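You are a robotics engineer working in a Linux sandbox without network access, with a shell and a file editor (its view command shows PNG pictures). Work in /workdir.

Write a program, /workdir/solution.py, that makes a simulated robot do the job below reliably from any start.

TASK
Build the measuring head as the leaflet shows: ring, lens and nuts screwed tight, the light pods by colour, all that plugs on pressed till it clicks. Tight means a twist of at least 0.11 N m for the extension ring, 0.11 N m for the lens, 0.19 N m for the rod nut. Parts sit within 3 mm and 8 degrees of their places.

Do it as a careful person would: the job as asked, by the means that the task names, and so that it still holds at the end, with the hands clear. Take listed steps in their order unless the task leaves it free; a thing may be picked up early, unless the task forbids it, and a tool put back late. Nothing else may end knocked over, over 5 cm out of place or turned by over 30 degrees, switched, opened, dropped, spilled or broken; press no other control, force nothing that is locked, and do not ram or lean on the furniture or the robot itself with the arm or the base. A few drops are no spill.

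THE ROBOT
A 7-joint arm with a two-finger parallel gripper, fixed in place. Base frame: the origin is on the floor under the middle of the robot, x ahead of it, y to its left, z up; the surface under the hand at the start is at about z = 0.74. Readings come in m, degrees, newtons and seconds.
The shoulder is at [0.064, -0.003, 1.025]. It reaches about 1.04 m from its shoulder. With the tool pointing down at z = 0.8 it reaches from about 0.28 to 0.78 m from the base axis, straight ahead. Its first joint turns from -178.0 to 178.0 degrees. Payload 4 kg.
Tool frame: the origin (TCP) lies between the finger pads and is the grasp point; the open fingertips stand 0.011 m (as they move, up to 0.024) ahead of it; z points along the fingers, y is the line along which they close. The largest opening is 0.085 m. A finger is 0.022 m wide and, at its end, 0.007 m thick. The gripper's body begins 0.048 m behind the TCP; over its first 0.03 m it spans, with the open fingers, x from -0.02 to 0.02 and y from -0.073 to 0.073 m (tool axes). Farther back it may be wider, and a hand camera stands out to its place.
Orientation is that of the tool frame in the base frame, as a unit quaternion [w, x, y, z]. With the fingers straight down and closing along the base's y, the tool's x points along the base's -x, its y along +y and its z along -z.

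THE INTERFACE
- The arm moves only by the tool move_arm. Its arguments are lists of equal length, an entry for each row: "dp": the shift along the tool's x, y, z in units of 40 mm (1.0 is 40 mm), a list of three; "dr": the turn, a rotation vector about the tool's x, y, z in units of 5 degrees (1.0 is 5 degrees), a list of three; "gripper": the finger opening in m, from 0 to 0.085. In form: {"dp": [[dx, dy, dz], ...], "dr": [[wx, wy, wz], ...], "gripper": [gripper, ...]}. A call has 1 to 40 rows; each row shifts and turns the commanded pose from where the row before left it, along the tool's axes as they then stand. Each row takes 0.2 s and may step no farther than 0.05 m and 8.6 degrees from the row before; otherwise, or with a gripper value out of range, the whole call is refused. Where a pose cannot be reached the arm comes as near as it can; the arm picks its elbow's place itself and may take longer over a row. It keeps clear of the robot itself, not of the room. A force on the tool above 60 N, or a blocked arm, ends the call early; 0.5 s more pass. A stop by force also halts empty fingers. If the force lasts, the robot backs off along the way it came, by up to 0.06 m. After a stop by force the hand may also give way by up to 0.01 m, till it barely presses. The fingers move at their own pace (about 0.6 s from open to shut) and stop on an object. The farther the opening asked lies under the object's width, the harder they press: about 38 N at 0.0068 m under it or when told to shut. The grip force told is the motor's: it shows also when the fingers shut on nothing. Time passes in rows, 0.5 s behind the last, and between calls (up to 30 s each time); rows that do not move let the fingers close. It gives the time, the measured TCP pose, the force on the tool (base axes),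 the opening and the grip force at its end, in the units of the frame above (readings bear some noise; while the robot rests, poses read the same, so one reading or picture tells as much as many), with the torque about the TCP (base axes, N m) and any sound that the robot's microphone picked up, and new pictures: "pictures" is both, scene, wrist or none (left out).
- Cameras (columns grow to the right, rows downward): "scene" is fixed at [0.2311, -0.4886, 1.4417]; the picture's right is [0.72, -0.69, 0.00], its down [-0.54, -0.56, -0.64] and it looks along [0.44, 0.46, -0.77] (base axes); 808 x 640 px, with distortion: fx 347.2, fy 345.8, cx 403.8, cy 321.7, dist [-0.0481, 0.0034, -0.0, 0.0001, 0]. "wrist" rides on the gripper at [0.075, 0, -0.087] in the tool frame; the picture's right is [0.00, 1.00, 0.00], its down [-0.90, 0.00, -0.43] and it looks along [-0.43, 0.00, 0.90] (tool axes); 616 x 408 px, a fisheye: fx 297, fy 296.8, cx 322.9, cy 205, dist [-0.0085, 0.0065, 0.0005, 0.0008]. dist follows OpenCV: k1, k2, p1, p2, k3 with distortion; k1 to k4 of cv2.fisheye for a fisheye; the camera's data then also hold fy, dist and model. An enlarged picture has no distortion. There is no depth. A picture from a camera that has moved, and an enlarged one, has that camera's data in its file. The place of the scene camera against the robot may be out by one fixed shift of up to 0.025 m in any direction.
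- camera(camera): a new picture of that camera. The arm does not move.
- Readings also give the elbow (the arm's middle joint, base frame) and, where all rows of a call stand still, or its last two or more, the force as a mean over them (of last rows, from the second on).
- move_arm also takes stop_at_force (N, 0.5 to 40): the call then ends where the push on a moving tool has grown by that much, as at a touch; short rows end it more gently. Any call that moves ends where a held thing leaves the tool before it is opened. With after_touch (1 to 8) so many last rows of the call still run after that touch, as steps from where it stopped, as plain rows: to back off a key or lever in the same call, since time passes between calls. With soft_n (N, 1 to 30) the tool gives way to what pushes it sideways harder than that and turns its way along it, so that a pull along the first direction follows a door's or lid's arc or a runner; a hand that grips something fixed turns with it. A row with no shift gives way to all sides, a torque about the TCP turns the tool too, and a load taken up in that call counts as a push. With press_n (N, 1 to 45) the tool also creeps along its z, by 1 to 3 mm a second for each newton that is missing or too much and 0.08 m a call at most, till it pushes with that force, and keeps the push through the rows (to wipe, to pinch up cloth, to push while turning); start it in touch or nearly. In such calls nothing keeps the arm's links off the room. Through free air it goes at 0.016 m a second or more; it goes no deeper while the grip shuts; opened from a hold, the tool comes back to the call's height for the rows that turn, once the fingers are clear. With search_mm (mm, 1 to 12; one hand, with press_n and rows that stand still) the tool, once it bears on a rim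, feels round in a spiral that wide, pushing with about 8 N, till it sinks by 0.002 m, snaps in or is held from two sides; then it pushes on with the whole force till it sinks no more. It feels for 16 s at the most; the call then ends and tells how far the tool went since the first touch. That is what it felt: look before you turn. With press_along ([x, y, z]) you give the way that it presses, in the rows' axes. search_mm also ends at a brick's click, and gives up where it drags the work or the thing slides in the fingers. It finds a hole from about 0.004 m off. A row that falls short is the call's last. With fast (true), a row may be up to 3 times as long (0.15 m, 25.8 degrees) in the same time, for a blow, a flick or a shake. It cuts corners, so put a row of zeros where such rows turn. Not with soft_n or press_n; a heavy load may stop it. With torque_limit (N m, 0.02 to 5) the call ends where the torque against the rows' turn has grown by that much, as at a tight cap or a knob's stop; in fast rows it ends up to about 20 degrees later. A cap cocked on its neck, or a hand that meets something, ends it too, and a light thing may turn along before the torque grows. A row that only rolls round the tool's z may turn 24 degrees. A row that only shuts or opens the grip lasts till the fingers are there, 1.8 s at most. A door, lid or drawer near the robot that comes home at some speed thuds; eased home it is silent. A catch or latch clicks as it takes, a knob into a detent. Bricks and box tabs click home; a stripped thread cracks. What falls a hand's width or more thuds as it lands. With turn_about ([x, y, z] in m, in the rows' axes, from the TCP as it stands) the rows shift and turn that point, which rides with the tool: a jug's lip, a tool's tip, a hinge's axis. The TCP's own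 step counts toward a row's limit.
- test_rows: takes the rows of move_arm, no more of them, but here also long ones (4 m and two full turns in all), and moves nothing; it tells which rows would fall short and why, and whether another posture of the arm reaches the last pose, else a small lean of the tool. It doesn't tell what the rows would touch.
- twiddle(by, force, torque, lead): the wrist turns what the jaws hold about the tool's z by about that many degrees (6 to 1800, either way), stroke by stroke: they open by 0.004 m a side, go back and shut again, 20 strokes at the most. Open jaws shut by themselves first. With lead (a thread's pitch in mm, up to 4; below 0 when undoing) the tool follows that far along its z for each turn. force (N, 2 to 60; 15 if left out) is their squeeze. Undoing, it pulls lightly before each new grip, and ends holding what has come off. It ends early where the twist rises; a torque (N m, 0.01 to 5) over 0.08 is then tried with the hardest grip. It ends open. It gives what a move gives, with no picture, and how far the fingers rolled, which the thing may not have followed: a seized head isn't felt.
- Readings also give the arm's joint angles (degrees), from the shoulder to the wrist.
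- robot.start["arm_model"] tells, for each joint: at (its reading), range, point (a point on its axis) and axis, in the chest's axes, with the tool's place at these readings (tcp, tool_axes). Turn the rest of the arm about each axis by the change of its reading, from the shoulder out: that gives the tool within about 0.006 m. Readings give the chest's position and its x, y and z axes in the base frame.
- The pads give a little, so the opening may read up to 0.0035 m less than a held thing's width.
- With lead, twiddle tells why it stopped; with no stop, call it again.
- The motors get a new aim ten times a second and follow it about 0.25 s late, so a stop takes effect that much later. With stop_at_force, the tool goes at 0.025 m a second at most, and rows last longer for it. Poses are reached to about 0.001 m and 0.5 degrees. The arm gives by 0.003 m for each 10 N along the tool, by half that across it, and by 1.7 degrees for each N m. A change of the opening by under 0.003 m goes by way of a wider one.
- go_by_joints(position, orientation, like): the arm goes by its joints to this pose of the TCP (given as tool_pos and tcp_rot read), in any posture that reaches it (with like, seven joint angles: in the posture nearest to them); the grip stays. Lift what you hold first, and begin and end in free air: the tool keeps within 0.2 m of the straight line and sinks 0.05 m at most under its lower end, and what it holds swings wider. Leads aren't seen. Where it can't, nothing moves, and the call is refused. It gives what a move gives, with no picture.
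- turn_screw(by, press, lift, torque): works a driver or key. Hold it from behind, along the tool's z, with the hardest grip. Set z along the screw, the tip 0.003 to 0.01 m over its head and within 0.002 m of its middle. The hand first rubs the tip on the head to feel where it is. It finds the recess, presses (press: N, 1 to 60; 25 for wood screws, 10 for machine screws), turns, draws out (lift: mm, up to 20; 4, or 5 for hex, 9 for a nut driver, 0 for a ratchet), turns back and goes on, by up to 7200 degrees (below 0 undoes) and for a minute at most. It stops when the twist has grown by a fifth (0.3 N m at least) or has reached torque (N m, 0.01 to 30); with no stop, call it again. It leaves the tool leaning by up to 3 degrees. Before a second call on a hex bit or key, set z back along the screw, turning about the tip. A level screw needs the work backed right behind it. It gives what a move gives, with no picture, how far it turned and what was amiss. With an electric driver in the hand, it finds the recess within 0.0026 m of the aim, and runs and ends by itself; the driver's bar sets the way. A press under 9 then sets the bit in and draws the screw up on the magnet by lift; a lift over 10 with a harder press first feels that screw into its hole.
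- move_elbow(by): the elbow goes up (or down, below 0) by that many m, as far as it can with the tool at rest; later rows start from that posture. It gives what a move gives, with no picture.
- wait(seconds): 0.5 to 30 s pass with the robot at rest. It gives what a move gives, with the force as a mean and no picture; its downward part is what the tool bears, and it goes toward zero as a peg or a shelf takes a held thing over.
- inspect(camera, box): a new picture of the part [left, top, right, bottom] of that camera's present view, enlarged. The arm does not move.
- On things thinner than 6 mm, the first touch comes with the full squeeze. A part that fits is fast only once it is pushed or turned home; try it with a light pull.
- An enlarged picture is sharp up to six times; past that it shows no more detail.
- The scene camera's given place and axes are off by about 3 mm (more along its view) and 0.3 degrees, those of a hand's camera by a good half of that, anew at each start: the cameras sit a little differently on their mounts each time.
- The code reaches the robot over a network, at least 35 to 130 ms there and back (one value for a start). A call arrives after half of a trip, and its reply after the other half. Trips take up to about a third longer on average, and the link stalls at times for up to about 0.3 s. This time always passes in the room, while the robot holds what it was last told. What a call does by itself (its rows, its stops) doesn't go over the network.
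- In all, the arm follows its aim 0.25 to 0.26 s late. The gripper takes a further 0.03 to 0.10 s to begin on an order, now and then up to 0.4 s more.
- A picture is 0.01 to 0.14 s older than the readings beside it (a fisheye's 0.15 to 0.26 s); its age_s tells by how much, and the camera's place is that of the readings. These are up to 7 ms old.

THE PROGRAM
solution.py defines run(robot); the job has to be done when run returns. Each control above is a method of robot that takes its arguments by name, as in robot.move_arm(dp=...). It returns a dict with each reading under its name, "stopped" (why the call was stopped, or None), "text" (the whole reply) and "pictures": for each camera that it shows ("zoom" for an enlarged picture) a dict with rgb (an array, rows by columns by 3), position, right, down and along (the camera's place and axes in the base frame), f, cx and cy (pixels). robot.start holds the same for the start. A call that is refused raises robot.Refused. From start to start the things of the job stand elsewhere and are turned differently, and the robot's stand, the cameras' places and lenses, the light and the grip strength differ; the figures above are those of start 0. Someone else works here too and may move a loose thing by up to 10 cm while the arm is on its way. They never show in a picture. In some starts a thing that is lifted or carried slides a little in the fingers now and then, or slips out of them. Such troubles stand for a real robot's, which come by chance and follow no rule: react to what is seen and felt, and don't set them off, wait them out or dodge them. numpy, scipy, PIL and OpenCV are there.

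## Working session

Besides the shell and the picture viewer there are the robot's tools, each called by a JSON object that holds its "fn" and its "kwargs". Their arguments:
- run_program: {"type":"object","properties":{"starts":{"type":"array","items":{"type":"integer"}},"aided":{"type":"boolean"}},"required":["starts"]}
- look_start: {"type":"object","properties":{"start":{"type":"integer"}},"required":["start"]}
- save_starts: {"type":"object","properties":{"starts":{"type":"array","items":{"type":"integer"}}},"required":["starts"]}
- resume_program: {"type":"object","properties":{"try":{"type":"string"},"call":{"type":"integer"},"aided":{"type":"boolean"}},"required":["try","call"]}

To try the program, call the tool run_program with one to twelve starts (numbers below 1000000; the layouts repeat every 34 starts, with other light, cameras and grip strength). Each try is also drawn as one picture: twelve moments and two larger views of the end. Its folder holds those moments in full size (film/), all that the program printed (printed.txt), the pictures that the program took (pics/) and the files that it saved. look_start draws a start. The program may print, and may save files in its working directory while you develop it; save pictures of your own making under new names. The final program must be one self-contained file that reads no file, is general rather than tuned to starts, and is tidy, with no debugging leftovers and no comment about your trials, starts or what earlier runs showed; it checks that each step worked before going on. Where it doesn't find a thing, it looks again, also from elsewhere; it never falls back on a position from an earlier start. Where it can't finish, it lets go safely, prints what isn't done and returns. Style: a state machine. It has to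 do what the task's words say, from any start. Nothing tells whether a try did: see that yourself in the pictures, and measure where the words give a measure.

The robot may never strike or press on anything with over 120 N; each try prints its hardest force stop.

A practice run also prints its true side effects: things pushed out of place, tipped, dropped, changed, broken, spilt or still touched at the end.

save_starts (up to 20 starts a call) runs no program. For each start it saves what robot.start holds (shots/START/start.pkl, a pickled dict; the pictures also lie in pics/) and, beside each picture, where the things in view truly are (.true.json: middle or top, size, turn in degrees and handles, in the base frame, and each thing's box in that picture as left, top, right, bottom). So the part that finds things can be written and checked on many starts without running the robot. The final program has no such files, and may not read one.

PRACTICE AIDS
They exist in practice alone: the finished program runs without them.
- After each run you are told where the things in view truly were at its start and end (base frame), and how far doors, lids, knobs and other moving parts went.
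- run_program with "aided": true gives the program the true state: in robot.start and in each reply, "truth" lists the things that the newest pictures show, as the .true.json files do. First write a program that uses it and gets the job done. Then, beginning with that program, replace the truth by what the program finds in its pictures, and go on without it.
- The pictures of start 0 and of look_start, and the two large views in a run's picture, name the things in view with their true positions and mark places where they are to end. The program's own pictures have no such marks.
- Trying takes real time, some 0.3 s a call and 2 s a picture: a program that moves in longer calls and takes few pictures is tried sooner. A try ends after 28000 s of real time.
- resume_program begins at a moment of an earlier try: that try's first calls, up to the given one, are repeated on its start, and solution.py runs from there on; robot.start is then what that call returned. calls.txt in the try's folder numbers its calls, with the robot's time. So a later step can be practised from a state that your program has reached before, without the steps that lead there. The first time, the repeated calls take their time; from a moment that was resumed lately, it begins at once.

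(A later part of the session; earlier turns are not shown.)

```bash
cd /workdir; cat src/i_job.py
```

```text
# ---------------------------------------------------------------- measuring from near by

def calibrate(plate, views, mount_error):
    """Fits the plate's pose and the hand camera's error on its mount to views from several sides."""
    marks = corners_of(PLATE_FITTINGS[:4])
    fits = [fit(PLATE_FITTINGS, snap(PLATE_FITTINGS, plate, view, 6, 2), [view], [1, 1, 0, 0, 0, 1])[0] for view in views]

    def errors(state):
        points = apply(plate @ standing(*state[:2], 0, state[2]), marks)
        misses = [(view.project(points, view.given @ nudge(state[3:])) - view.project(apply(pose, marks))).ravel()
                  / view.scale(points[0]) for view, pose in zip(views, fits)]
        return np.concatenate([*misses, state[3:] / [4, 4, 1, 0.3, 0.3, 0.3]])

    state = least_squares(errors, np.zeros(9), loss="soft_l1", f_scale=0.5).x
    mount_error[:] = state[3:]
    plate = plate @ standing(*state[:2], 0, state[2])
    for _ in range(2):
        plate, share = fit(PLATE_FITTINGS, plate, views, [1, 1, 0, 0, 0, 0.5], mount_error=mount_error)
    return plate, share


def measure_resting(thing, view):
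    """The pose of a thing that rests about where it was seen, and the share of its edges found."""
    shape, swing = thing.part.shape, 4.0 * thing.has_yaw
    pose = snap(shape, thing.pose, view, 3, swing)
    return fit(shape, pose, [view], [1, 1, 0, 0, 0, swing / 4], shift(*apply(pose, middle_of(shape))))


def measure_held(shape, held, view, width):
    """A part's pose in the tool frame, as before or after a slide between the pads, and the share of its edges found."""
    pads, pose = view.tool @ shift(z=fingertip(width) - 8), view.tool @ held
    spread = [0.7, 0.3, 0.7, 0.4, 1.0, 0.4]
    best, share = fit(shape, pose, [view], spread, pads)
    for ranges in ([6, 0, 10, 0, 20, 0], [12, 0, 16, 0, 90, 0]):
        slid = align(shape, pose, [view], ranges, pads, max(1.0, radius_of(shape) / 40))
        slid, slid_share = fit(shape, align(shape, slid, [view], [1, 0, 1, 0, 3, 0], pads, 0.4), [view], spread, pads)
        if slid_share > 1.15 * share:
            best, share = slid, slid_share
        if share > 0.5:
            break
    return inverse(view.tool) @ best, share


def measure_seated(part, seat, view):
    """The pose of a part on its seat or on the way down to it, and the share of its edges found."""
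    pose = align(part.shape, seat @ shift(z=part.entry / 2), [view], [0, 0, part.entry / 2 + 1.5, 0, 0, 0])
    return fit(part.shape, pose, [view], [0.4, 0.4, 1, 0, 0, 0.5 * bool(part.period)])


def pod_steps(bridge, view):
    """For each pod the seat whose ring has its colour. Empty if the view leaves a doubt."""
    band = np.array([r * heading(angle) for r in (8, 9.2, 10.4) for angle in range(0, 360, 15)])
    suits = np.array([lookup(view.maps, view.project(apply(bridge, band + [x, y, 10]))).mean(0) for x, y in POD_PINS])
    suits = suits[:, [COLOURS.index(colour) for colour in POD_COLOURS.values()]].T
    pins = linear_sum_assignment(suits, maximize=True)[1]
    if (suits[range(4), pins][1:] < 0.3).any():
        return []
    return [(name + " pod", bridge @ shift(*POD_PINS[pin], 10)) for name, pin in zip(POD_COLOURS, pins)]


# ---------------------------------------------------------------- the job

class Job:
    """The state machine. Each state is a method that does its share of the work and returns the next state."""
    MOST_EFFORT = 16  # grasps and mishaps that one step of the leaflet may take

    def __init__(self, robot):
        self.arm = Arm(robot)
        self.bench = self.task = self.goal = self.unchecked = None
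        self.sought = self.vantages = self.lead = None
        self.views, self.steps = [], []
        self.effort, self.headroom = 0, 0.0
        self.fast = self.pushed = False

    def run(self):
        state = self.survey
        while state:
            try:
                state = state() if self.effort <= self.MOST_EFFORT else self.give_up()
            except Stopped:
                state = self.recover
            except self.arm.robot.Refused:
                state = self.give_up

    # -- helpers

    def carried(self):
        load = [(hand_shape(round(max(self.arm.width, self.arm.grip))), np.eye(4))]
        return load + [(self.bench.held.part.shape, self.task.held)] if self.bench.held else load

    def has_load(self):
        return self.arm.squeeze > 5 and self.arm.width > 9

    def holds(self):
        """Whether the part is between the pads the way that was planned."""
        return self.has_load() and -4.5 < self.arm.width - self.task.width < 3

    def rise(self, least=0, rest=0):
        """Goes straight up into free air, gently at first."""
        poses = Room(self.bench).way_up(self.arm.pose, self.carried(), least)
        self.arm.go(*poses[1:3], *poses[4:-1:3], *poses[3:][-1:], rest=rest)

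    def travel(self, tool, least=0, opening=None):
        """Goes by a free way to a pose in free air, at least so far above the given one."""
        self.rise()
        if opening is not None:
            self.arm.grip = opening
        room, carried = Room(self.bench), self.carried()
        above = room.way_up(tool, carried, least)[-1]
        self.arm.go(*room.route(self.arm.station, above, carried, self.headroom), rest=2)

    def come_down(self, tool, rest=0):
        """Moves over a pose on the present level, and goes down to it with care."""
        over_it = within_reach(shift(z=max(0.0, self.arm.pose[2, 3] - tool[2, 3])) @ tool)
        if np.greater(apart(self.arm.pose, over_it), (2.5, 1.5)).any():
            self.arm.go(over_it)
        self.arm.lower(tool, rest)

    def look_round(self, point, size=330):
        view = self.arm.look(point, size)
        if self.bench.held:
            self.bench.held.pose = view.tool @ self.task.held
        self.bench.refresh(view)
        return view

    def look_at(self, shape, pose):
        return self.arm.look(apply(pose, middle_of(shape)), 2 * radius_of(shape) + 45)

    def station_over(self, point, height, roll):
        return from_polar(azimuth(point), np.clip(radius(point), 340, 640), TABLE + height, roll)

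    def let_go(self):
        """Eases the push and opens the fingers a little."""
        self.arm.press(1.5, rows=3)
        self.arm.set_grip(max(self.task.opening, self.arm.width + 2 * GAP))
        self.bench.held = None

    def lose(self):
        """Notes that the part has left the fingers about here, and has to be found again."""
        thing, self.bench.held = self.task.thing, None
        thing.pose = self.arm.pose @ self.task.held
        self.bench.last_seen[thing.kind], self.bench.refuted = thing.middle, []
        self.sought, self.vantages = thing.kind, None

    def measure_slide(self):
        """Measures how the part lies in the fingers. Tells how far it has slid and turned; endless if it is not seen."""
        task, shape, before = self.task, self.task.thing.part.shape, self.task.held
        held, share = measure_held(shape, before, self.look_at(shape, self.arm.pose @ before), task.width)
        if share < 0.35:
            return np.inf
        task.held = held
        distance, angle = apart(before, held)
        return max(distance, angle / 2.5)

    def leave_on_seat(self):
        self.unchecked, self.bench.held = self.task.thing, None
        self.unchecked.pose = self.goal
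        self.bench.loose.append(self.unchecked)

    def choose_goal(self):
        """Settles where the held part goes: as planned or, if that cannot be done any more, onto the table."""
        task, part, room = self.task, self.task.thing.part, Room(self.bench)
        spots = room.free_spots(part.shape, task.thing.middle, task.lane)
        askew = part.joint == "screw" and np.hypot(*task.held[:2, 3]) > 1.5
        purposes = ["mount", "stand", "lay"]
        for purpose in purposes[max(purposes.index(task.purpose), askew):]:
            kept = [[self.goal]] if self.goal is not None and purpose == task.purpose else []
            goal = best_goal(room, replace(task, purpose=purpose), kept + goals_for(part, purpose, self.steps[0][1], spots))
            if goal is not None:
                task.purpose, self.goal = purpose, goal
                return True
        return False

    # -- states

    def survey(self):
        """Sweeps the hand camera over the bench and finds the base plate and the leaflet."""
        arm, self.views = self.arm, []
        arm.unfold()
        angles = np.arange(-56, 85, 28) + 9 * (self.effort % 3)
        for angle in angles[::-1] if azimuth(arm.pose[:3, 3]) > 14 else angles:
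            arm.go(*curve(arm.station, [angle - 4, 520, 1060, 90, 0, 0]), rest=2)
            self.views += [arm.look(from_polar(angle, away, TABLE)[:3, 3], size) for away, size in ((400, 440), (740, 520))]
        tint = table_tint(self.views)
        for view in self.views:
            view.maps = colour_maps(view, tint)
        score, plate = find_plate(self.views)
        if score < 0.35:
            self.effort += 4
            return self.survey
        self.bench = Bench(plate, tint)
        self.bench.leaflet = find_leaflet(self.views, plate)[1]
        return self.take_stock

    def take_stock(self):
        """Measures the plate from near by, then finds the rack and the parts in the sweep's pictures."""
        arm, bench, near = self.arm, self.bench, []
        for height, roll in ((200, 90), (140, 0), (200, -90)):
            self.travel(self.station_over(bench.plate[:3, 3], height, roll))
            near += [arm.look(apply(bench.plate, [0, -12, 25]), size) for size in (260, 130)]
        bench.plate, share = calibrate(bench.plate, near, arm.mount_error)
        if share < 0.35:
            arm.mount_error[:], self.bench = 0, None
            self.effort += 4
            return self.survey
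        for view in self.views:
            view.pose = view.given @ nudge(arm.mount_error)
            bench.prepare(view)
        score, rack = find_rack(self.views, bench.admits)
        bench.rack = rack if score > 0.25 else None
        bench.search([bench.prepare(view) for view in self.views + near[::2]])
        self.steps, self.effort = [(kind, bench.plate @ seat) for kind, seat in STEPS], 0
        return self.choose

    def choose(self):
        """Decides what to take hold of next."""
        if self.unchecked:
            return self.check
        if not self.steps:
            return self.finish if len(self.bench.mounted) > len(STEPS) else self.read_rings
        missing = self.bench.missing()
        if self.sought not in missing:
            self.sought = self.steps[0][0]
        self.task, self.goal = None if self.sought in missing else next_task(self.bench, *self.steps[0]), None
        if self.task is None:
            return self.search
        self.vantages = None
        return self.approach

    def search(self):
        """Looks from one more place: first where the part was last seen, then all over the bench."""
        bench = self.bench
        if self.vantages is None:
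            last = bench.last_seen.get(self.sought, bench.plate[:3, 3])
            grid = apply(bench.plate, [[x, y, 0] for x in range(-480, 481, 240) for y in (-130, 70, 270) if x or y < 200])
            points = [np.array([*last[:2], TABLE]), *sorted(grid, key=lambda point: np.linalg.norm(point - last))]
            self.vantages = [(points[0], -90), *((point, roll) for roll in (90, -90) for point in points)]
        if not self.vantages:
            return self.give_up
        point, roll = self.vantages.pop(0)
        self.travel(self.station_over(point, 220, roll))
        view = self.look_round(point, 400)
        self.lead = bench.lead(self.sought, view) if self.sought in bench.missing() else None
        return self.choose if self.lead is None else self.examine

    def examine(self):
        """Looks from three sides at a place where the sought part may lie askew or on top of something."""
        bench, part, views = self.bench, PARTS[self.sought], []
        for roll in np.copysign(90, self.arm.station[3]) * np.array([1, 0, -1]):
            self.travel(self.station_over(self.lead, self.lead[2] - TABLE + 110, roll))
            views.append(bench.prepare(self.arm.look(self.lead, 2 * radius_of(part.shape) + 100)))
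            for thing in bench.loose:
                views[-1].blind(thing.part.shape, thing.pose)
        pose, share = tumbled(part, self.lead, views)
        if share > 0.45:
            bench.loose.append(Thing(self.sought, pose, examined=True))
        else:
            bench.refuted.append(self.lead)
        return self.choose

    def approach(self):
        """Goes over the thing, and looks whether it and its neighbours are still where they were."""
        self.effort += 1
        thing = self.task.thing
        self.travel(self.task.tool, 70, self.task.opening)
        self.look_round(thing.middle)
        self.task = next_task(self.bench, *self.steps[0])
        if not self.task or self.task.thing is not thing:
            return self.choose
        if np.greater(apart(shift(z=self.arm.pose[2, 3] - self.task.tool[2, 3]) @ self.task.tool, self.arm.pose), (8, 6)).any():
            self.travel(self.task.tool, 0, self.task.opening)
        self.arm.grip = self.task.opening
        return self.drag if isinstance(self.task, Drag) else self.grasp

    def grasp(self):
        """Measures the part from just above, and closes the fingers on it."""
        arm, bench, task, thing = self.arm, self.bench, self.task, self.task.thing
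        shape = thing.part.shape
        above = shift(z=highest(shape, thing.pose) + 10 - lowest(hand_shape(round(task.opening))[:2], task.tool))
        self.come_down(above @ task.tool, rest=2)
        pose, share = measure_resting(thing, bench.prepare(self.look_at(shape, thing.pose)))
        if share < (0.35 if thing.examined else 0.5):
            bench.forget(thing)
            self.sought, self.lead = thing.kind, thing.middle
            return self.examine if share > 0.15 else self.choose
        tool, thing.pose = pose @ inverse(thing.pose) @ task.tool, pose
        arm.settle(above @ tool, 1.5)
        arm.lower(tool)
        arm.settle(tool, 0.5 if thing.part.joint == "screw" else 1.0)
        arm.set_grip(0)
        bench.forget(thing)
        if not self.holds():
            arm.set_grip(task.opening)
            return self.choose
        x, _, z = apply(inverse(arm.pose), thing.middle) - apply(task.held, middle_of(shape))
        bench.held, task.held = thing, shift(x, 0, z) @ task.held
        return self.unscrew if thing.part.joint == "screw" and gap(thing.pose, self.steps[0][1]) < 3 else self.carry

    def unscrew(self):
        """Takes a part that did not go home off its thread again."""
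        for _ in range(4):
            self.arm.twiddle(-1800, 0.5, -self.task.thing.part.lead)
            if self.holds():
                return self.carry
        self.bench.held = None
        return self.choose

    def drag(self):
        """Hooks the shut fingers into the bridge's middle hole and draws it nearer."""
        arm, task = self.arm, self.task
        self.come_down(task.tool)
        arm.move(shift(*task.way) @ task.tool, step=20, stop_at_force=15)
        way = (arm.pose - task.tool)[:3, 3] * [1, 1, 0]
        back = -6 * task.way / np.linalg.norm(task.way)
        task.thing.pose = shift(*way + 1.5 * back) @ task.thing.pose
        arm.go(shift(*back) @ arm.pose, step=5)
        self.rise(90, rest=2)
        self.look_round(task.thing.middle)
        return self.choose

    def carry(self):
        """Brings the held part over its goal, and measures how it lies in the fingers."""
        task, part = self.task, self.task.thing.part
        if not self.choose_goal():
            return self.drop_off
        goal = self.goal
        self.travel(goal @ inverse(task.held), 12 + part.entry * (task.purpose == "mount"))
        if not self.holds():
            return self.recover
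        slide = self.measure_slide()
        if np.isinf(slide):
            return self.drop_off
        self.look_round(goal[:3, 3])
        if not self.choose_goal() or self.goal is not goal or slide > 3:
            self.effort += 1
            return self.carry
        return self.insert if task.purpose == "mount" else self.set_down

    def set_down(self):
        """Sets the held part on the table."""
        thing, tool = self.task.thing, self.goal @ inverse(self.task.held)
        self.come_down(shift(z=4) @ tool)
        self.arm.press(4, rows=6)
        thing.pose = shift(*(self.arm.pose - tool)[:2, 3]) @ self.goal
        self.let_go()
        self.bench.loose.append(thing)
        self.rise(70, rest=2)
        self.look_round(thing.middle)
        return self.choose

    def drop_off(self):
        """Puts a part that hangs askew down on a free spot, however it may come to lie."""
        self.effort += 1
        self.lay_down_anyhow()
        return self.choose

    def lay_down_anyhow(self):
        self.arm.move(rest=3)
        if self.has_load():
            spot = Room(self.bench).free_spots(self.task.thing.part.shape, self.arm.pose[:3, 3])[0]
            tool = self.station_over(spot, 0, 0)
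            tool = shift(z=TABLE - min(lowest(shape, tool @ pose) for shape, pose in self.carried())) @ tool
            self.travel(tool)
            self.arm.move(shift(z=3) @ tool, step=20, stop_at_force=4)
            self.arm.press(3, rows=6)
            self.let_go()
        self.lose()

    def insert(self):
        """Sets the held part onto its seat, feeling for the way in where it has to."""
        arm, part = self.arm, self.task.thing.part
        tool = self.goal @ inverse(self.task.held)
        entry = shift(z=part.entry + 2) @ tool
        self.come_down(shift(z=1) @ entry)
        arm.settle(entry, 0.45, 0.3 if part.period == 360 else 0.8)
        if not self.holds() or self.measure_slide() > 1:
            return self.recover
        firm = min(0.6 * arm.squeeze, 25) if part.joint == "plug" else 10
        arm.clicked = self.fast = self.pushed = False
        if part.joint == "screw":
            arm.press(5, rows=8)
            return self.screw
        if part.joint == "slide":
            arm.move(shift(z=2) @ tool, step=20, stop_at_force=5)
        for force, options in ((0.4 * firm, {}), (0.7 * firm, {}), (firm, {"search_mm": 3}), (firm, {})):
            if not self.holds():
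                return self.recover
            arm.press(force, **options)
            self.fast = arm.clicked if part.joint == "plug" else arm.pose[2, 3] < tool[2, 3] + 1.5
            if self.fast:
                break
        self.task.tries += 1
        stuck = not self.fast and self.holds() and arm.pose[2, 3] > tool[2, 3] + 2.5
        if stuck and (part.joint == "slide" or self.task.tries < 2):
            arm.press(1.5, rows=3)
            self.effort += 1
            return self.carry
        self.let_go()
        self.leave_on_seat()
        return self.check

    def screw(self):
        """Turns the part down its thread till the twist is well over what counts as tight."""
        part = self.task.thing.part
        self.leave_on_seat()
        for spare in [0.09] * int(part.entry / part.lead / 2.5 + 1) + [0.04]:
            stopped = self.arm.twiddle(1800, part.twist + spare, part.lead)
            if stopped:
                self.fast = "torque" in stopped
                break
        return self.check

    def check(self):
        """Looks whether the part sits on its seat. If so, and if it clicked or came tight, the step is done."""
        bench, thing, part = self.bench, self.unchecked, self.unchecked.part
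        self.rise(30, rest=2)
        bench.forget(thing)
        self.unchecked = None
        thing.pose, share = measure_seated(part, self.goal, bench.prepare(self.look_at(part.shape, self.goal)))
        home = share > 0.35 and abs(thing.pose[2, 3] - self.goal[2, 3]) < 2
        if (home and (self.fast or part.joint == "slide")) or (self.fast and part.joint == "plug"):
            thing.pose = self.goal
            bench.mounted.append(thing)
            self.steps.pop(0)
            self.effort, self.headroom, bench.refuted = 0, 0.0, []
        elif share > 0.35 and part.joint == "plug" and not self.pushed:
            return self.push
        elif share > 0.35:
            bench.loose.append(thing)
        return self.choose

    def push(self):
        """Presses a part that has not clicked yet with the fingertips."""
        arm, thing = self.arm, self.task.thing
        tool = self.goal @ shift(z=thing.pose[2, 3] - self.goal[2, 3]) @ inverse(self.task.held)
        arm.set_grip(self.task.width - 9)
        above = shift(z=highest(thing.part.shape, thing.pose) + 4 - lowest(hand_shape(round(arm.grip))[:2], tool))
        arm.clicked, self.pushed = False, True
        self.leave_on_seat()
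        self.come_down(above @ tool)
        for force in (10, 25, 40):
            if not arm.clicked:
                arm.press(force)
        arm.press(1.5, rows=3)
        self.fast = arm.clicked
        return self.check

    def read_rings(self):
        """Measures the bridge as the nuts have clamped it, and reads which pod goes where."""
        bridge = next(thing for thing in self.bench.mounted if thing.kind == "bridge")
        self.travel(self.station_over(bridge.middle, 170 + 20 * (self.effort % 4), (90, -90, 0)[self.effort % 3]))
        view = self.arm.look(bridge.middle, 220)
        view.maps = colour_maps(view, self.bench.tint)
        for thing in self.bench.mounted:
            if thing.kind == "nut":
                view.blind(thing.part.shape, thing.pose)
        pose, share = measure_resting(bridge, view)
        self.steps = pod_steps(pose, view) if share > 0.35 else []
        self.effort = 0 if self.steps else self.effort + 1
        return self.choose

    def recover(self):
        """After a bump or a slip: sees what is still in the fingers, and goes on from higher up."""
        self.effort += 1
        if not self.steps:
            return self.choose if self.bench and self.bench.mounted else self.survey
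        self.arm.move(rest=3)
        if self.bench.held and not self.has_load():
            self.lose()
            self.fast = self.pushed = False
            if self.goal is not None and self.task.purpose == "mount" and gap(self.task.thing.pose, self.goal) < 10:
                self.leave_on_seat()
            return self.choose
        self.headroom += 30
        self.rise(30)
        return self.choose if not self.bench.held else self.carry if self.holds() else self.drop_off

    def give_up(self):
        """Puts down what is held, stands clear and tells what is left."""
        try:
            if self.bench and self.bench.held:
                self.lay_down_anyhow()
            if self.bench:
                self.rise(100)
        except (Stopped, self.arm.robot.Refused) as trouble:
            print("Could not stand clear:", trouble)
        kinds = [kind for kind, part in PARTS.items() for _ in range(part.count)]
        for thing in self.bench.mounted if self.bench else ():
            kinds.remove(thing.kind)
        print("Not done:", ", ".join(kinds) or "standing clear")

    def finish(self):
        self.rise(100)
        print("The measuring head is built.")


def run(robot):
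    Job(robot).run()
```

```bash
cd /workdir; cat devlog.py devdrop.py; cat rec.py; cat mock.py; cat edit1.py; cat lg.sh
```

```text
# ================= DEV LOGGING (not part of the final program)
import time as _time, traceback as _tb
np.set_printoptions(suppress=True,precision=2,linewidth=220)
_L=open('log.txt','w'); _J=[None]; _N={'calls':0,'pics':0,'t':0.0,'truth':[]}
def log(*a): print('%5.0f c%-4d'%(_N['t'],_N['calls']),*a,file=_L,flush=True)
_NAMES={'camera':'camera','extension ring':'ring','lens':'lens','filter':'filter','line laser':'laser','light driver':'driver','spacer tube':'tube','rod nut':'nut','light pod':'pod','light bridge':'bridge'}
def _true(kind,point):
    c=[t for t in _N['truth'] if _NAMES.get(t['name'])==kind.split()[-1]]
    if not c: return ''
    t=min(c,key=lambda t:np.linalg.norm(np.array(t['centre'])*1000-point))
    return 'TRUE-EST %s tilt %s yaw %s'%(np.round(np.array(t['centre'])*1000-point,1),t['tilt'],t['yaw'])
_DROP=[0.0]; _RNG=np.random.default_rng(); _DONE=set(); _REC=[]
import pickle as _pk
def _inject(f,k):
    j=_J[0]
    if j.bench and j.bench.held and 'press_n' not in k and k['gripper'][0]==0 and len(j.bench.mounted) not in _DONE:
        for i,p in enumerate(k['dp']):
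            dt=max(0.2,np.linalg.norm(p)*40/25 if 'stop_at_force' in k else 0)
            if _RNG.random()<dt*_DROP[0] and (i>1 or j.arm.pose[2,3]-j.task.tool[2,3]>12):
                _DONE.add(len(j.bench.mounted)); n=min(i+2,len(k['dp'])); w=min(0.085,(j.arm.width+9)/1000)
                f(**{**k,'dp':k['dp'][:n],'dr':k['dr'][:n],'gripper':[0.0]*i+[w]*(n-i)}); _N['calls']+=1
                r=dict(f(dp=[[0,0,0]],dr=[[0,0,0]],gripper=[0.0])); r['stopped']='INJECTED DROP'
                log('DROP',j.task.thing.kind,'at',(inverse(j.bench.plate)@shift(*np.array(r['tool_pos'])*1000))[:3,3].round())
                return r
    return f(**k)
def _truths(kind):
    b=_J[0].bench
    return [(np.round(apply(inverse(b.plate),np.array(t['centre'])*1000)).tolist(),t['tilt']) for t in _N['truth'] if _NAMES.get(t['name'])==kind.split()[-1]]
_look=Arm.look
def _look2(self,point,size):
    v=_look(self,point,size); j=_J[0]; b=j.bench
    if b: _REC.append(dict(pic=_N['pics'],call=_N['calls'],state=_N.get('state'),given=v.given,width=self.width,me=self.mount_error.copy(),point=point,sought=j.sought,truth=_N['truth'],plate=b.plate,tint=b.tint,leaflet=b.leaflet,rack=b.rack,
        loose=[(t.kind,t.pose) for t in b.loose],mounted=[(t.kind,t.pose) for t in b.mounted],held=(b.held.kind,j.task.held,j.task.width) if b.held else None,goal=j.goal,kind=j.task.thing.kind if j.task else None))
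    if b and _N.get('state')=='search': log('    truth pic%d'%_N['pics'],j.sought,_truths(j.sought))
    return v
Arm.look=_look2
class _Spy:
    def __init__(s,r): s._r=r; s.start=r.start; s.Refused=r.Refused
    def __getattr__(s,n):
        f=getattr(s._r,n)
        def g(**k):
            try: r=_inject(f,k) if n=='move_arm' and _DROP[0] else f(**k)
            except s.Refused as e: log('REFUSED',n,e); raise
            _N['calls']+=1; _N['t']=r.get('time',_N['t'])
            if r.get('truth'): _N['truth']=r['truth']
            if n=='inspect': _N['pics']+=1; return r
            o={a:b for a,b in k.items() if a not in('dp','dr','gripper','press_along','stop_at_force')}
            extra={a:b for a,b in r.items() if a not in ('text','time','tool_pos','tcp_rot','contact_force','wrist_torque','width','gripper_force','joint angles','elbow','chest position','chest axes','truth','pictures','arm_model',"joints allow a turn about the tool's z of",'stops so far','mean force') and b is not None}
            if o or extra:
                j=_J[0]; d=''
                if j and j.goal is not None and j.task is not None:
                    d='off %s'%np.round(np.array(r['tool_pos'])*1000-(j.goal@inverse(j.task.held))[:3,3],1)
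                log('   ',n,o,d,'F',r.get('mean force',r['contact_force']),'w %.1f'%(1000*r['width']),r['gripper_force'],extra or '')
            return r
        return g
def _wrap(name,show):
    f=globals()[name]
    def g(*a,**k):
        r=f(*a,**k); log('   ',name,'pic%d'%_N['pics'],show(r,*a)); return r
    globals()[name]=g
_wrap('calibrate',lambda r,p,v,m:(r[0][:3,3],round(yaw_of(r[0]),2),round(r[1],2),m))
_wrap('find_plate',lambda r,v:round(r[0],2)); _wrap('find_rack',lambda r,*a:round(r[0],2)); _wrap('find_leaflet',lambda r,*a:round(r[0],2))
_wrap('measure_resting',lambda r,t,v:'%s moved %s share %.2f %s'%(t.kind,(r[0]-t.pose)[:2,3],r[1],_true(t.kind,apply(r[0],middle_of(t.part.shape)))))
_wrap('measure_held',lambda r,s,h,v,w:'change %s turn %s share %.2f %s'%(apply(r[0],middle_of(s))-apply(h,middle_of(s)),rotation_vector(r[0]@inverse(h)),r[1],_true(_J[0].task.thing.kind,apply(v.tool@r[0],middle_of(s)))))
_wrap('tumbled',lambda r,p,pt,v:'%s at %s lean %.0f share %.2f %s'%(_J[0].sought,apply(inverse(_J[0].bench.plate)@r[0],middle_of(p.shape)).round(),lean_of(r[0]),r[1],_true(_J[0].sought,apply(r[0],middle_of(p.shape)))))
_wrap('measure_seated',lambda r,p,s,v:'off %s share %.2f %s'%((inverse(s)@r[0])[:3,3],r[1],_true(_J[0].task.thing.kind,apply(s,middle_of(p.shape)))))
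_wrap('pod_steps',lambda r,b,v:[(k,(inverse(b)@p)[:2,3].round()) for k,p in r])
def _method(cls,name,after):
    f=getattr(cls,name)
    def g(self,*a,**k):
        before=list(getattr(self,'loose',[])); r=f(self,*a,**k); after(self,before,*a); return r
    setattr(cls,name,g)
def _diff(b,before,*a):
    new=[t for t in b.loose if t not in before]; gone=[t for t in before if t not in b.loose]
    if new or gone: log('    pic%d'%_N['pics'],'new',[(t.kind,(inverse(b.plate)@t.pose)[:3,3].round().tolist(),round(lean_of(t.pose)),round(t.score,2)) for t in new],'gone',[(t.kind,round(t.score,2)) for t in gone],'missing',b.missing())
_method(Bench,'search',_diff)
_f=Bench.forget
def _forget(b,t):
    if t.score<0.22: log('    FORGET pic%d'%_N['pics'],t.kind,round(t.score,2))
    _f(b,t)
Bench.forget=_forget
def _state(name):
    f=getattr(Job,name)
    def g(self):
        t=self.task; d=''; _N['state']=name
        if name in('search','examine'): d=self.sought
        if name in('grasp','drag'): d='%s %s r%.0f az%.0f z%.0f roll%.0f tilt%.0f'%(t.thing.kind,getattr(t,'purpose','drag'),*polar(t.tool)[[1,0,2,3]],tilt_of(t.tool))
        if name in('insert','set_down'): d='%s roll%.0f tilt%.0f j%s'%(t.thing.kind,polar(self.arm.pose)[3],tilt_of(self.arm.pose),np.round(self.arm.joints).astype(int).tolist())
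        if name not in('choose','approach','carry','screw','check') or self.effort>1: log(name.upper(),d,'e%d'%self.effort)
        try: return f(self)
        except Stopped as e: log('  STOPPED in',name,e,self.arm.pose[:3,3],self.arm.joints); raise
    g.__name__=name; setattr(Job,name,g)
for _n in 'survey take_stock choose search examine approach grasp unscrew drag carry set_down drop_off insert screw check push read_rings recover give_up finish'.split(): _state(_n)
def run(robot):
    t=_time.time(); _J[0]=Job(_Spy(robot))
    try: _J[0].run()
    except Exception: log(_tb.format_exc()); print('CRASH')
    _pk.dump(_REC,open('record.pkl','wb'))
    log('END real %.0f s cpu %.0f pics %d'%(_time.time()-t,_time.process_time(),_N['pics']))

_DROP[0]=1/5.0
_give=Job.give_up
def _skip(self):
    if not self.steps or self.steps[0][0] in('camera','tube','bridge'): return _give(self)
    _give(self); n={'ring':3,'lens':2}.get(self.steps[0][0],1)
    for _ in range(n):
        kind,seat=self.steps.pop(0); log('SKIP',kind); self.bench.mounted.append(Thing(kind,seat))
    self.effort=0; self.sought=self.vantages=self.unchecked=self.bench.held=None
    return self.choose
Job.give_up=_skip
from dev import *
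class Run:
    def __init__(s,run):
        s.d=f'/workdir/runs/{run}'; s.R={r['pic']:r for r in pickle.load(open(s.d+'/record.pkl','rb'))}
        s.fs=sorted(glob.glob(s.d+'/pics/*zoom.png'),key=lambda f:int(f.split('/')[-1].split('_')[0]))
    def bench(s,n):
        r=s.R[n]; b=Bench(r['plate'],r['tint']); b.leaflet,b.rack=r['leaflet'],r['rack']
        b.loose=[Thing(*t) for t in r['loose']]; b.mounted=[Thing(*t) for t in r['mounted']]; return b
    def view(s,n):
        r=s.R[n]; return View(load(s.fs[n-1]),r['given'],r['width'],r['me'])
    def img(s,n,g=0.7): return (255*(cv2.resize(cv2.imread(s.fs[n-1]),(616,616))/255.)**g).astype(np.uint8)
    def truth(s,n,name=None):
        r=s.R[n]; return [(NAMES.get(t['name']),np.round(apply(inverse(r['plate']),np.array(t['centre'])*1000),1).tolist(),t['tilt'],t['yaw']) for t in r['truth'] if name is None or NAMES.get(t['name'])==name]
def show(items,cols=4,scale=0.6,out='/workdir/v/a.png'):
    ims=[]
    for run,n in items:
        im=Run(run).img(n); cv2.putText(im,f'{run[-8:]} {n}',(8,28),0,0.9,(0,255,255),2); ims.append(im)
    grid(ims,cols,out,scale)
# kinematic smoke test of the state machine (vision stubbed)
import sys,pickle,os,numpy as np
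os.makedirs('/tmp/mock',exist_ok=True); sys.path.insert(0,'/workdir'); os.chdir('/tmp/mock')
import solution as S
from solution import *
s=int(sys.argv[1]); PL=pickle.load(open('/workdir/plates.pkl','rb')); FX=pickle.load(open('/workdir/fix.pkl','rb'))
start=pickle.load(open(f'/workdir/shots/{s%34}/start.pkl','rb'))
class R:
    class Refused(Exception): pass
    def __init__(r):
        r.start=start; r.pose=Arm(r).pose; r.t=0; r.w=85; r.sq=0
    def reply(r,**k):
        x,y,z,w=Rotation.from_matrix(r.pose[:3,:3]).as_quat()
        return {'stopped':None,'time':r.t,'tool_pos':r.pose[:3,3]/1000,'tcp_rot':[w,x,y,z],'width':r.w/1000,'gripper_force':r.sq,'joint angles':[0,10,0,80,0,80,polar(r.pose)[3]],'contact_force':[0,0,0],**k}
    def move_arm(r,dp,dr,gripper,**o):
        import json; json.dumps([dp,dr,gripper,o]); J=S._J[0]; k={}
        assert len(dp)<=40
        for p,q in zip(dp,dr):
            assert np.linalg.norm(p)*40<=50 and np.linalg.norm(q)*5<=8.6
            r.pose=r.pose@nudge([*np.array(p)*40,*np.array(q)*5]); r.t+=max(0.2,np.linalg.norm(p)*40/25 if 'stop_at_force' in o else 0)
        r.t+=0.6; g=gripper[-1]*1000
        r.w,r.sq=(J.task.width,37) if g==0 and isinstance(J.task,Grasp) else (g,0)
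        if o.get('press_n',0)>2 and J.bench.held:
            r.pose[2,3]=(J.goal@inverse(J.task.held))[2,3]
            if o['press_n']>12 and (J.task.thing.kind!='camera'): k['heard']='snap'
        if o.get('press_n',0)>24 and not J.bench.held: k['heard']='snap'
        return r.reply(**k)
    def twiddle(r,**o):
        import json; json.dumps(o); r.w+=13; r.sq=0; r.t+=100; return r.reply(stopped='the twist rose to the torque')
    def inspect(r,camera,box):
        c=r.pose@MOUNT; return r.reply(pictures={'zoom':dict(rgb=np.full((60,60,3),99,np.uint8),f=60.,cx=30,cy=30,position=c[:3,3]/1000,right=c[:3,0],down=c[:3,1],along=c[:3,2])})
S.table_tint=lambda v:PL[s][1]; S.find_plate=lambda v:(1,PL[s][0]); S.find_leaflet=lambda v,p:(1,FX[s][0]); S.find_rack=lambda v,a:(1,FX[s][1])
S.calibrate=lambda p,v,m:(p,1); S.measure_resting=lambda t,v:(t.pose,1); S.measure_held=lambda sh,h,v,w:(h,1); S.measure_seated=lambda p,s,v:(s,1)
S.pod_steps=lambda b,v:[(n+' pod',b@shift(x,y,10)) for n,(x,y) in zip(POD_COLOURS,POD_PINS)]
def search(b,v):
    if not b.loose and not b.mounted: b.loose=[Thing(*t) for t in pickle.load(open(f'/workdir/b{s}.pkl','rb'))]
Bench.search=search; Bench.refresh=lambda b,v:b.prepare(v)
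S.run(R())
import re
def sub(f,a,b,n=1):
    s=open('src/'+f).read(); assert s.count(a)>=1,(f,a); assert n!=1 or s.count(a)==1,(f,a,s.count(a)); open('src/'+f,'w').write(s.replace(a,b))
if __name__=='__main__':
    sub('a_geometry.py','dataclass, field, replace','dataclass, replace')
    sub('b_parts.py','''    shape = Disc(8.85, 0, 14, colour), Disc(6.35, 15.3, 15.3, "grey"), Disc(5.6, 15.3, 15.3, "grey"), Disc(3.5, 0, 0)
    return Part(shape, colour, shape[0], 3.0, "plug", 7.0)''','''    return Part((Disc(8.9, 0, 8, colour), Disc(8.9, 8, 14.2, colour), Disc(6.5, 15.5, 15.5, "grey"),
                 Disc(5.5, 15.5, 15.5, "grey"), Disc(3.5, 0, 0)), colour, Disc(8.85, 0, 14), 3.0, "plug", 7.0)''')
    sub('b_parts.py','''Disc(15.9, 4.5, 30.4, "black"), Disc(12.9, 30.4, 35.4, "black"),
                  Disc(10.5, 37, 37)), "black",''','''Disc(15.9, 4.5, 16.8, "black"), Disc(15.9, 16.8, 18.1),
                  Disc(15.9, 18.1, 30.4, "black"), Disc(12.9, 30.4, 35.4, "black"), Disc(10.5, 37, 37)),
                 "black",''')
    sub('b_parts.py','''Disc(6.9, 31, 40.5, "gold"), Disc(5.5, 42, 42, "gold"), Disc(2.4, 42, 42)),''','''Disc(6.7, 31, 41, "gold"), Disc(6.9, 10.5, 10.5, "black"), Disc(2.5, 41.6, 41.6)),''')
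    sub('b_parts.py','''Part((Disc(12.75, 0, 14.5, "red"), Disc(4.35, 14.5, 14.5), Disc(4.35, 0, 0)),
                "red", Disc(12.75, 0, 14.5),''','''Part((Disc(8, 0, 3, "red"), Disc(12.75, 3, 14.5, "red"), Disc(4.4, 14.5, 14.5), Disc(4.4, 0, 0)),
                "red", Disc(12.75, 3, 14.5),''')
    sub('b_parts.py','''    score: float = 1.0

    @property
    def part''','''    score: float = 1.0
    examined: bool = False  # whether it has been measured from several sides

    @property
    def part''')
    sub('e_search.py','''def overlap(thing, other):''','''def attitudes(part, pitch):
    """Turns, about so many degrees apart, that cover the ways in which a part may come to lie."""
    for lean in np.arange(0, 181 if part.period < 360 else 60, pitch):
        for way in np.linspace(0, 360, int(360 * np.sin(np.radians(lean)) / pitch) + 1, endpoint=False):
            yield from (turn(z=way) @ turn(y=lean) @ turn(z=spin) for spin in np.arange(0, part.period or 1, pitch))


def triangulated(shape, pose, views, reach):
    """Shifts a pose to where its colours agree best with views from several sides. Gives score and pose."""
    scores, poses = zip(*(best_by_colour(shape, pose, view, reach) for view in views))
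    ways = [apply(slid, middle_of(shape)) - view.eye for slid, view in zip(poses, views)]
    across = [(score ** 2 + 0.01) * (np.eye(3) - np.outer(way, way) / (way @ way)) for score, way in zip(scores, ways)]
    point = np.linalg.solve(sum(across), sum(flat @ view.eye for flat, view in zip(across, views)))
    return np.mean(scores), shift(*point - apply(pose, middle_of(shape))) @ pose


def tumbled(part, point, views):
    """The pose of a part that lies anyhow near a point, and the share of its edges that the views show."""
    shape, middle, spin = part.shape, shift(*middle_of(part.shape)), bool(part.period)

    def best(centres, reach, count=1):
        trials = [triangulated(shape, centre @ inverse(middle), views, reach) for centre in centres]
        return [pose @ middle for _, pose in sorted(trials, key=lambda trial: -trial[0])[:count]]

    point = best([shift(*point) @ attitude for attitude in attitudes(part, 45)], 30)[0][:3, 3]
    found = []
    for centre in best([shift(*point) @ attitude for attitude in attitudes(part, 18)], 5, 10):
        for swing in (9, 4):
            centre = best(centre @ steps_within([0, 0, 0, swing, swing, swing * spin], [swing] * 6), 2)[0]
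        pose = centre @ inverse(middle)
        for ranges in ([2, 2, 2, 0, 0, 0], [0, 0, 0, 8, 8, 8 * spin], [1, 1, 1, 0, 0, 0]):
            pose = align(shape, pose, views, ranges, pose @ middle, max(0.5, radius_of(shape) / 50))
        found.append(fit(shape, pose, views, [1, 1, 1, 3, 3, 3 * spin], pose @ middle))
    return max(found, key=lambda trial: trial[1])


def overlap(thing, other):''')
    sub('g_bench.py','''        self.loose, self.mounted, self.last_seen = [], [], {}
''','''        self.loose, self.mounted, self.last_seen = [], [], {}
        self.refuted = []  # points at which a close look has shown nothing
''')
    sub('g_bench.py','''    def has_room(self, thing):''','''    def lead(self, kind, view):
        """The point where the view has most of this kind's colour that nothing known accounts for, or None."""
        part = PARTS[kind]
        known = self.fixtures() + [(thing.part.shape, thing.pose) for thing in self.loose]

        def admits(pixels):
            alike = [view.cast([solid for solid in shape if solid.colour in (part.key, "")], pose, pixels, 2.0)[1]
                     for shape, pose in known]
            return (np.max(alike, 0) < 0) & self.admits(view.on_level(pixels, TABLE))

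        for pixel in spots(view, part.key, bounds(part.shape).width, 0.15, admits):
            depth = min(lookup(view.cover, pixel / view.COARSE), view.depth(view.on_level(pixel, TABLE)))
            point = view.eye + view.rays(pixel) * (depth - 12)
            if point[2] < TABLE + 130 and not self.is_refuted(point):
                return point
        return None

    def is_refuted(self, point):
        return any(np.linalg.norm(point - other) < 20 for other in self.refuted)

    def has_room(self, thing):''')
    sub('g_bench.py','''            if thing.score > (least if thing.kind in self.missing() else max(least, 0.45)) and self.has_room(thing):''',
     '''            wanted = thing.kind in self.missing() and not self.is_refuted(thing.middle)
            if thing.score > (least if wanted else max(least, 0.45)) and self.has_room(thing):''')
    sub('h_plan.py','''def grasps(thing, purpose, yaws, tilt, off):
    """The grasps at these yaws, so tilted and so far off centre, that can serve the purpose."""
    part = thing.part
    for yaw in yaws:
        turned = turn(z=yaw) @ DOWN @ turn(y=tilt)
        pose = thing.pose
        if not part.period:
            closing = turned[:3, 1] @ pose[:3, :3]
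            pose = pose @ turn(z=np.degrees(np.arctan2(-closing[0], closing[1])))
''','''def closing_yaws(thing, plate):
    """The tool's yaws at which the pads close on the sides of a thing."""
    axes = thing.pose[:3, :3].T
    if thing.part.period:
        ways = [np.cross(axis, [0, 0, 1]) for axis in axes[:2] if abs(axis[2]) < np.abs(axes[:2, 2]).min() + 0.05]
    elif abs(axes[2, 2]) < 0.997:
        ways = axes[2:]
    else:
        return yaw_of(plate) + np.arange(0, 360, 15)
    return [np.degrees(np.arctan2(way[1], way[0])) + side for way in ways for side in (0, 180)]


def squared(thing, closing):
    """The pose that a thing takes between pads that close along this direction."""
    middle = shift(*middle_of(thing.part.shape))
    centre = thing.pose @ middle
    if not thing.part.period:
        centre = centre @ turn(z=np.degrees(np.arctan2(-closing @ centre[:3, 0], closing @ centre[:3, 1])))
    way = closing @ centre[:3, :3]
    return centre @ turn(*np.degrees(np.cross(np.round(way) * [1, 1, 0], way))) @ inverse(middle)


def grasps(thing, purpose, yaws, tilt, off):
    """The grasps at these yaws, so tilted and so far off centre, that can serve the purpose."""
    part = thing.part
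    for yaw in yaws:
        turned = turn(z=yaw) @ DOWN @ turn(y=tilt)
        pose = squared(thing, turned[:3, 1])
''')
    sub('h_plan.py','''    return 60 if purpose != "mount" else 26 if part.joint == "slide" else 3''','''    return {"slide": 26, "plug": 3, "screw": 1}[part.joint] if purpose == "mount" else 60''')
    sub('h_plan.py','''    if thing.lying:
        yaws = np.degrees(np.arctan2(thing.pose[1, 2], thing.pose[0, 2])) + np.array([0, 180])
    else:
        yaws = yaw_of(thing.pose if thing.has_yaw else room.plate) + np.arange(0, 360, 90 if thing.has_yaw else 15)
''','''    yaws = closing_yaws(thing, room.plate)
''')
    # ---- job
    sub('i_job.py','''    """A part's pose in the tool frame, whether it is still held as before or has slid between the pads."""''','''    """A part's pose in the tool frame, as before or after a slide between the pads, and the share of its edges found."""''')
    sub('i_job.py','''        if slid_share > share + 0.08:
            best, share = slid, slid_share
        if share > 0.4:
            break
    return inverse(view.tool) @ best''','''        if slid_share > 1.15 * share:
            best, share = slid, slid_share
        if share > 0.5:
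            break
    return inverse(view.tool) @ best, share''')
    sub('i_job.py','''        self.bench = self.task = self.goal = self.vantages = self.unchecked = None
''','''        self.bench = self.task = self.goal = self.unchecked = None
        self.sought = self.vantages = self.lead = None
''')
    sub('i_job.py','''        self.bench.refresh(view)

''','''        self.bench.refresh(view)
        return view

''')
    sub('i_job.py','''        self.arm.set_grip(self.task.opening)
        self.bench.held = None

''','''        self.arm.set_grip(max(self.task.opening, self.arm.width + 2 * GAP))
        self.bench.held = None

    def lose(self):
        """Notes that the part has left the fingers about here, and has to be found again."""
        thing, self.bench.held = self.task.thing, None
        thing.pose = self.arm.pose @ self.task.held
        self.bench.last_seen[thing.kind], self.bench.refuted = thing.middle, []
        self.sought, self.vantages = thing.kind, None

    def measure_slide(self):
        """Measures how the part lies in the fingers. Tells how far it has slid and turned; endless if it is not seen."""
        task, shape, before = self.task, self.task.thing.part.shape, self.task.held
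        held, share = measure_held(shape, before, self.look_at(shape, self.arm.pose @ before), task.width)
        if share < 0.35:
            return np.inf
        task.held = held
        distance, angle = apart(before, held)
        return max(distance, angle / 2.5)

''')
    sub('i_job.py','''        self.task, self.goal = next_task(self.bench, *self.steps[0]), None
        return self.approach if self.task else self.search
''','''        missing = self.bench.missing()
        if self.sought not in missing:
            self.sought = self.steps[0][0]
        self.task, self.goal = None if self.sought in missing else next_task(self.bench, *self.steps[0]), None
        if self.task is None:
            return self.search
        self.vantages = None
        return self.approach
''')
    sub('i_job.py','''bench.last_seen.get(self.steps[0][0], bench''','''bench.last_seen.get(self.sought, bench''')
    sub('i_job.py','''        self.look_round(point, 400)
        return self.choose
''','''        view = self.look_round(point, 400)
        self.lead = bench.lead(self.sought, view) if self.sought in bench.missing() else None
        return self.choose if self.lead is None else self.examine

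    def examine(self):
        """Looks from three sides at a place where the sought part may lie askew or on top of something."""
        bench, part, views = self.bench, PARTS[self.sought], []
        for roll in np.copysign(90, self.arm.station[3]) * np.array([1, 0, -1]):
            self.travel(self.station_over(self.lead, self.lead[2] - TABLE + 110, roll))
            views.append(bench.prepare(self.arm.look(self.lead, 2 * radius_of(part.shape) + 100)))
            for thing in bench.loose:
                views[-1].blind(thing.part.shape, thing.pose)
        pose, share = tumbled(part, self.lead, views)
        if share > 0.45:
            bench.loose.append(Thing(self.sought, pose, examined=True))
        else:
            bench.refuted.append(self.lead)
        return self.choose
''')
    sub('i_job.py','''        if share < 0.35:
            bench.forget(thing)
            return self.choose
        tool, thing.pose''','''        if share < (0.35 if thing.examined else 0.5):
            bench.forget(thing)
            self.sought, self.lead = thing.kind, thing.middle
            return self.examine if share > 0.15 else self.choose
        tool, thing.pose''')
    sub('i_job.py','''        goal, held = self.goal, task.held
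        self.travel(goal @ inverse(held), 12 + part.entry * (task.purpose == "mount"))
        if not self.holds():
            return self.recover
        task.held = measure_held(part.shape, held, self.look_at(part.shape, self.arm.pose @ held), task.width)
        self.look_round(goal[:3, 3])
        if not self.choose_goal() or self.goal is not goal or np.greater(apart(held, task.held), (5, 5)).any():
''','''        goal = self.goal
        self.travel(goal @ inverse(task.held), 12 + part.entry * (task.purpose == "mount"))
        slide = self.measure_slide()
        if np.isinf(slide) or not self.holds():
            return self.drop_off
        self.look_round(goal[:3, 3])
        if not self.choose_goal() or self.goal is not goal or slide > 3:
''')
    sub('i_job.py','''        self.lay_down_anyhow()
        self.effort += 1
        return self.choose
''','''        self.effort += 1
        self.lay_down_anyhow()
        return self.choose
''')
    sub('i_job.py','''        thing, held = self.task.thing, self.task.held
        spot = Room(self.bench).free_spots(thing.part.shape, self.arm.pose[:3, 3])[0]
        tool = self.station_over(spot, 0, 0)
        tool = shift(z=TABLE - min(lowest(shape, tool @ pose) for shape, pose in self.carried())) @ tool
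        self.travel(tool)
        self.arm.move(shift(z=3) @ tool, step=20, stop_at_force=4)
        self.arm.press(3, rows=6)
        self.let_go()
        self.bench.last_seen[thing.kind] = (tool @ held)[:3, 3]
        self.vantages = None
''','''        self.arm.move(rest=3)
        if self.has_load():
            spot = Room(self.bench).free_spots(self.task.thing.part.shape, self.arm.pose[:3, 3])[0]
            tool = self.station_over(spot, 0, 0)
            tool = shift(z=TABLE - min(lowest(shape, tool @ pose) for shape, pose in self.carried())) @ tool
            self.travel(tool)
            self.arm.move(shift(z=3) @ tool, step=20, stop_at_force=4)
            self.arm.press(3, rows=6)
            self.let_go()
        self.lose()
''')
    sub('i_job.py','''    def holds(self):
        return self.arm.squeeze > 5 and -4.5 < self.arm.width - self.task.width < 3
''','''    def has_load(self):
        return self.arm.squeeze > 5 and self.arm.width > 9

    def holds(self):
        """Whether the part is between the pads the way that was planned."""
        return self.has_load() and -4.5 < self.arm.width - self.task.width < 3
''')
    sub('i_job.py','''        arm.settle(entry, 0.35, 0.3 if part.period == 360 else 0.8)
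        arm.clicked''','''        arm.settle(entry, 0.45, 0.3 if part.period == 360 else 0.8)
        if not self.holds() or self.measure_slide() > 1:
            return self.recover
        firm = min(0.6 * arm.squeeze, 25) if part.joint == "plug" else 10
        arm.clicked''')
    sub('i_job.py','''        firm = min(0.6 * arm.squeeze, 25) if part.joint == "plug" else 10
        for force, options in ((0.4 * firm, {}), (0.7 * firm, {}), (firm, {"search_mm": 3}), (firm, {})):
            arm.press(force, **options)
''','''        for force, options in ((0.4 * firm, {}), (0.7 * firm, {}), (firm, {"search_mm": 3}), (firm, {})):
            if not self.holds():
                return self.recover
            arm.press(force, **options)
''')
    sub('i_job.py','''            self.effort, self.headroom, self.vantages = 0, 0.0, None
''','''            self.effort, self.headroom, bench.refuted = 0, 0.0, []
''')
    sub('i_job.py','''        thing = self.bench.held
        if thing and not self.holds():
            thing.pose, self.bench.held = self.arm.pose @ self.task.held, None
            self.bench.last_seen[thing.kind], self.vantages = thing.middle, None
            self.fast = self.pushed = False
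            if self.goal is not None and self.task.purpose == "mount" and gap(thing.pose, self.goal) < 10:
                self.leave_on_seat()
            return self.choose
        self.headroom += 30
        self.rise(30)
        return self.carry if thing else self.choose
''','''        if self.bench.held and not self.has_load():
            self.lose()
            self.fast = self.pushed = False
            if self.goal is not None and self.task.purpose == "mount" and gap(self.task.thing.pose, self.goal) < 10:
                self.leave_on_seat()
            return self.choose
        self.headroom += 30
        self.rise(30)
        return self.choose if not self.bench.held else self.carry if self.holds() else self.drop_off
''')
# compact log view
sed -e 's/np.float64//g' -e "s/'stopped in row [0-9]*': .*//" -e 's/  */ /g' -e "s/'by': 1800, 'force': 15, //" -e 's/move_arm //' -e 's/the twist at the wrist rose to the torque asked for/TIGHT/' -e "s/'press_n': /p/" "$1" | grep -v -E "CHOOSE|APPROACH|CARRY|CHECK|SCREW|p1.5" | cut -c1-${2:-190}
```

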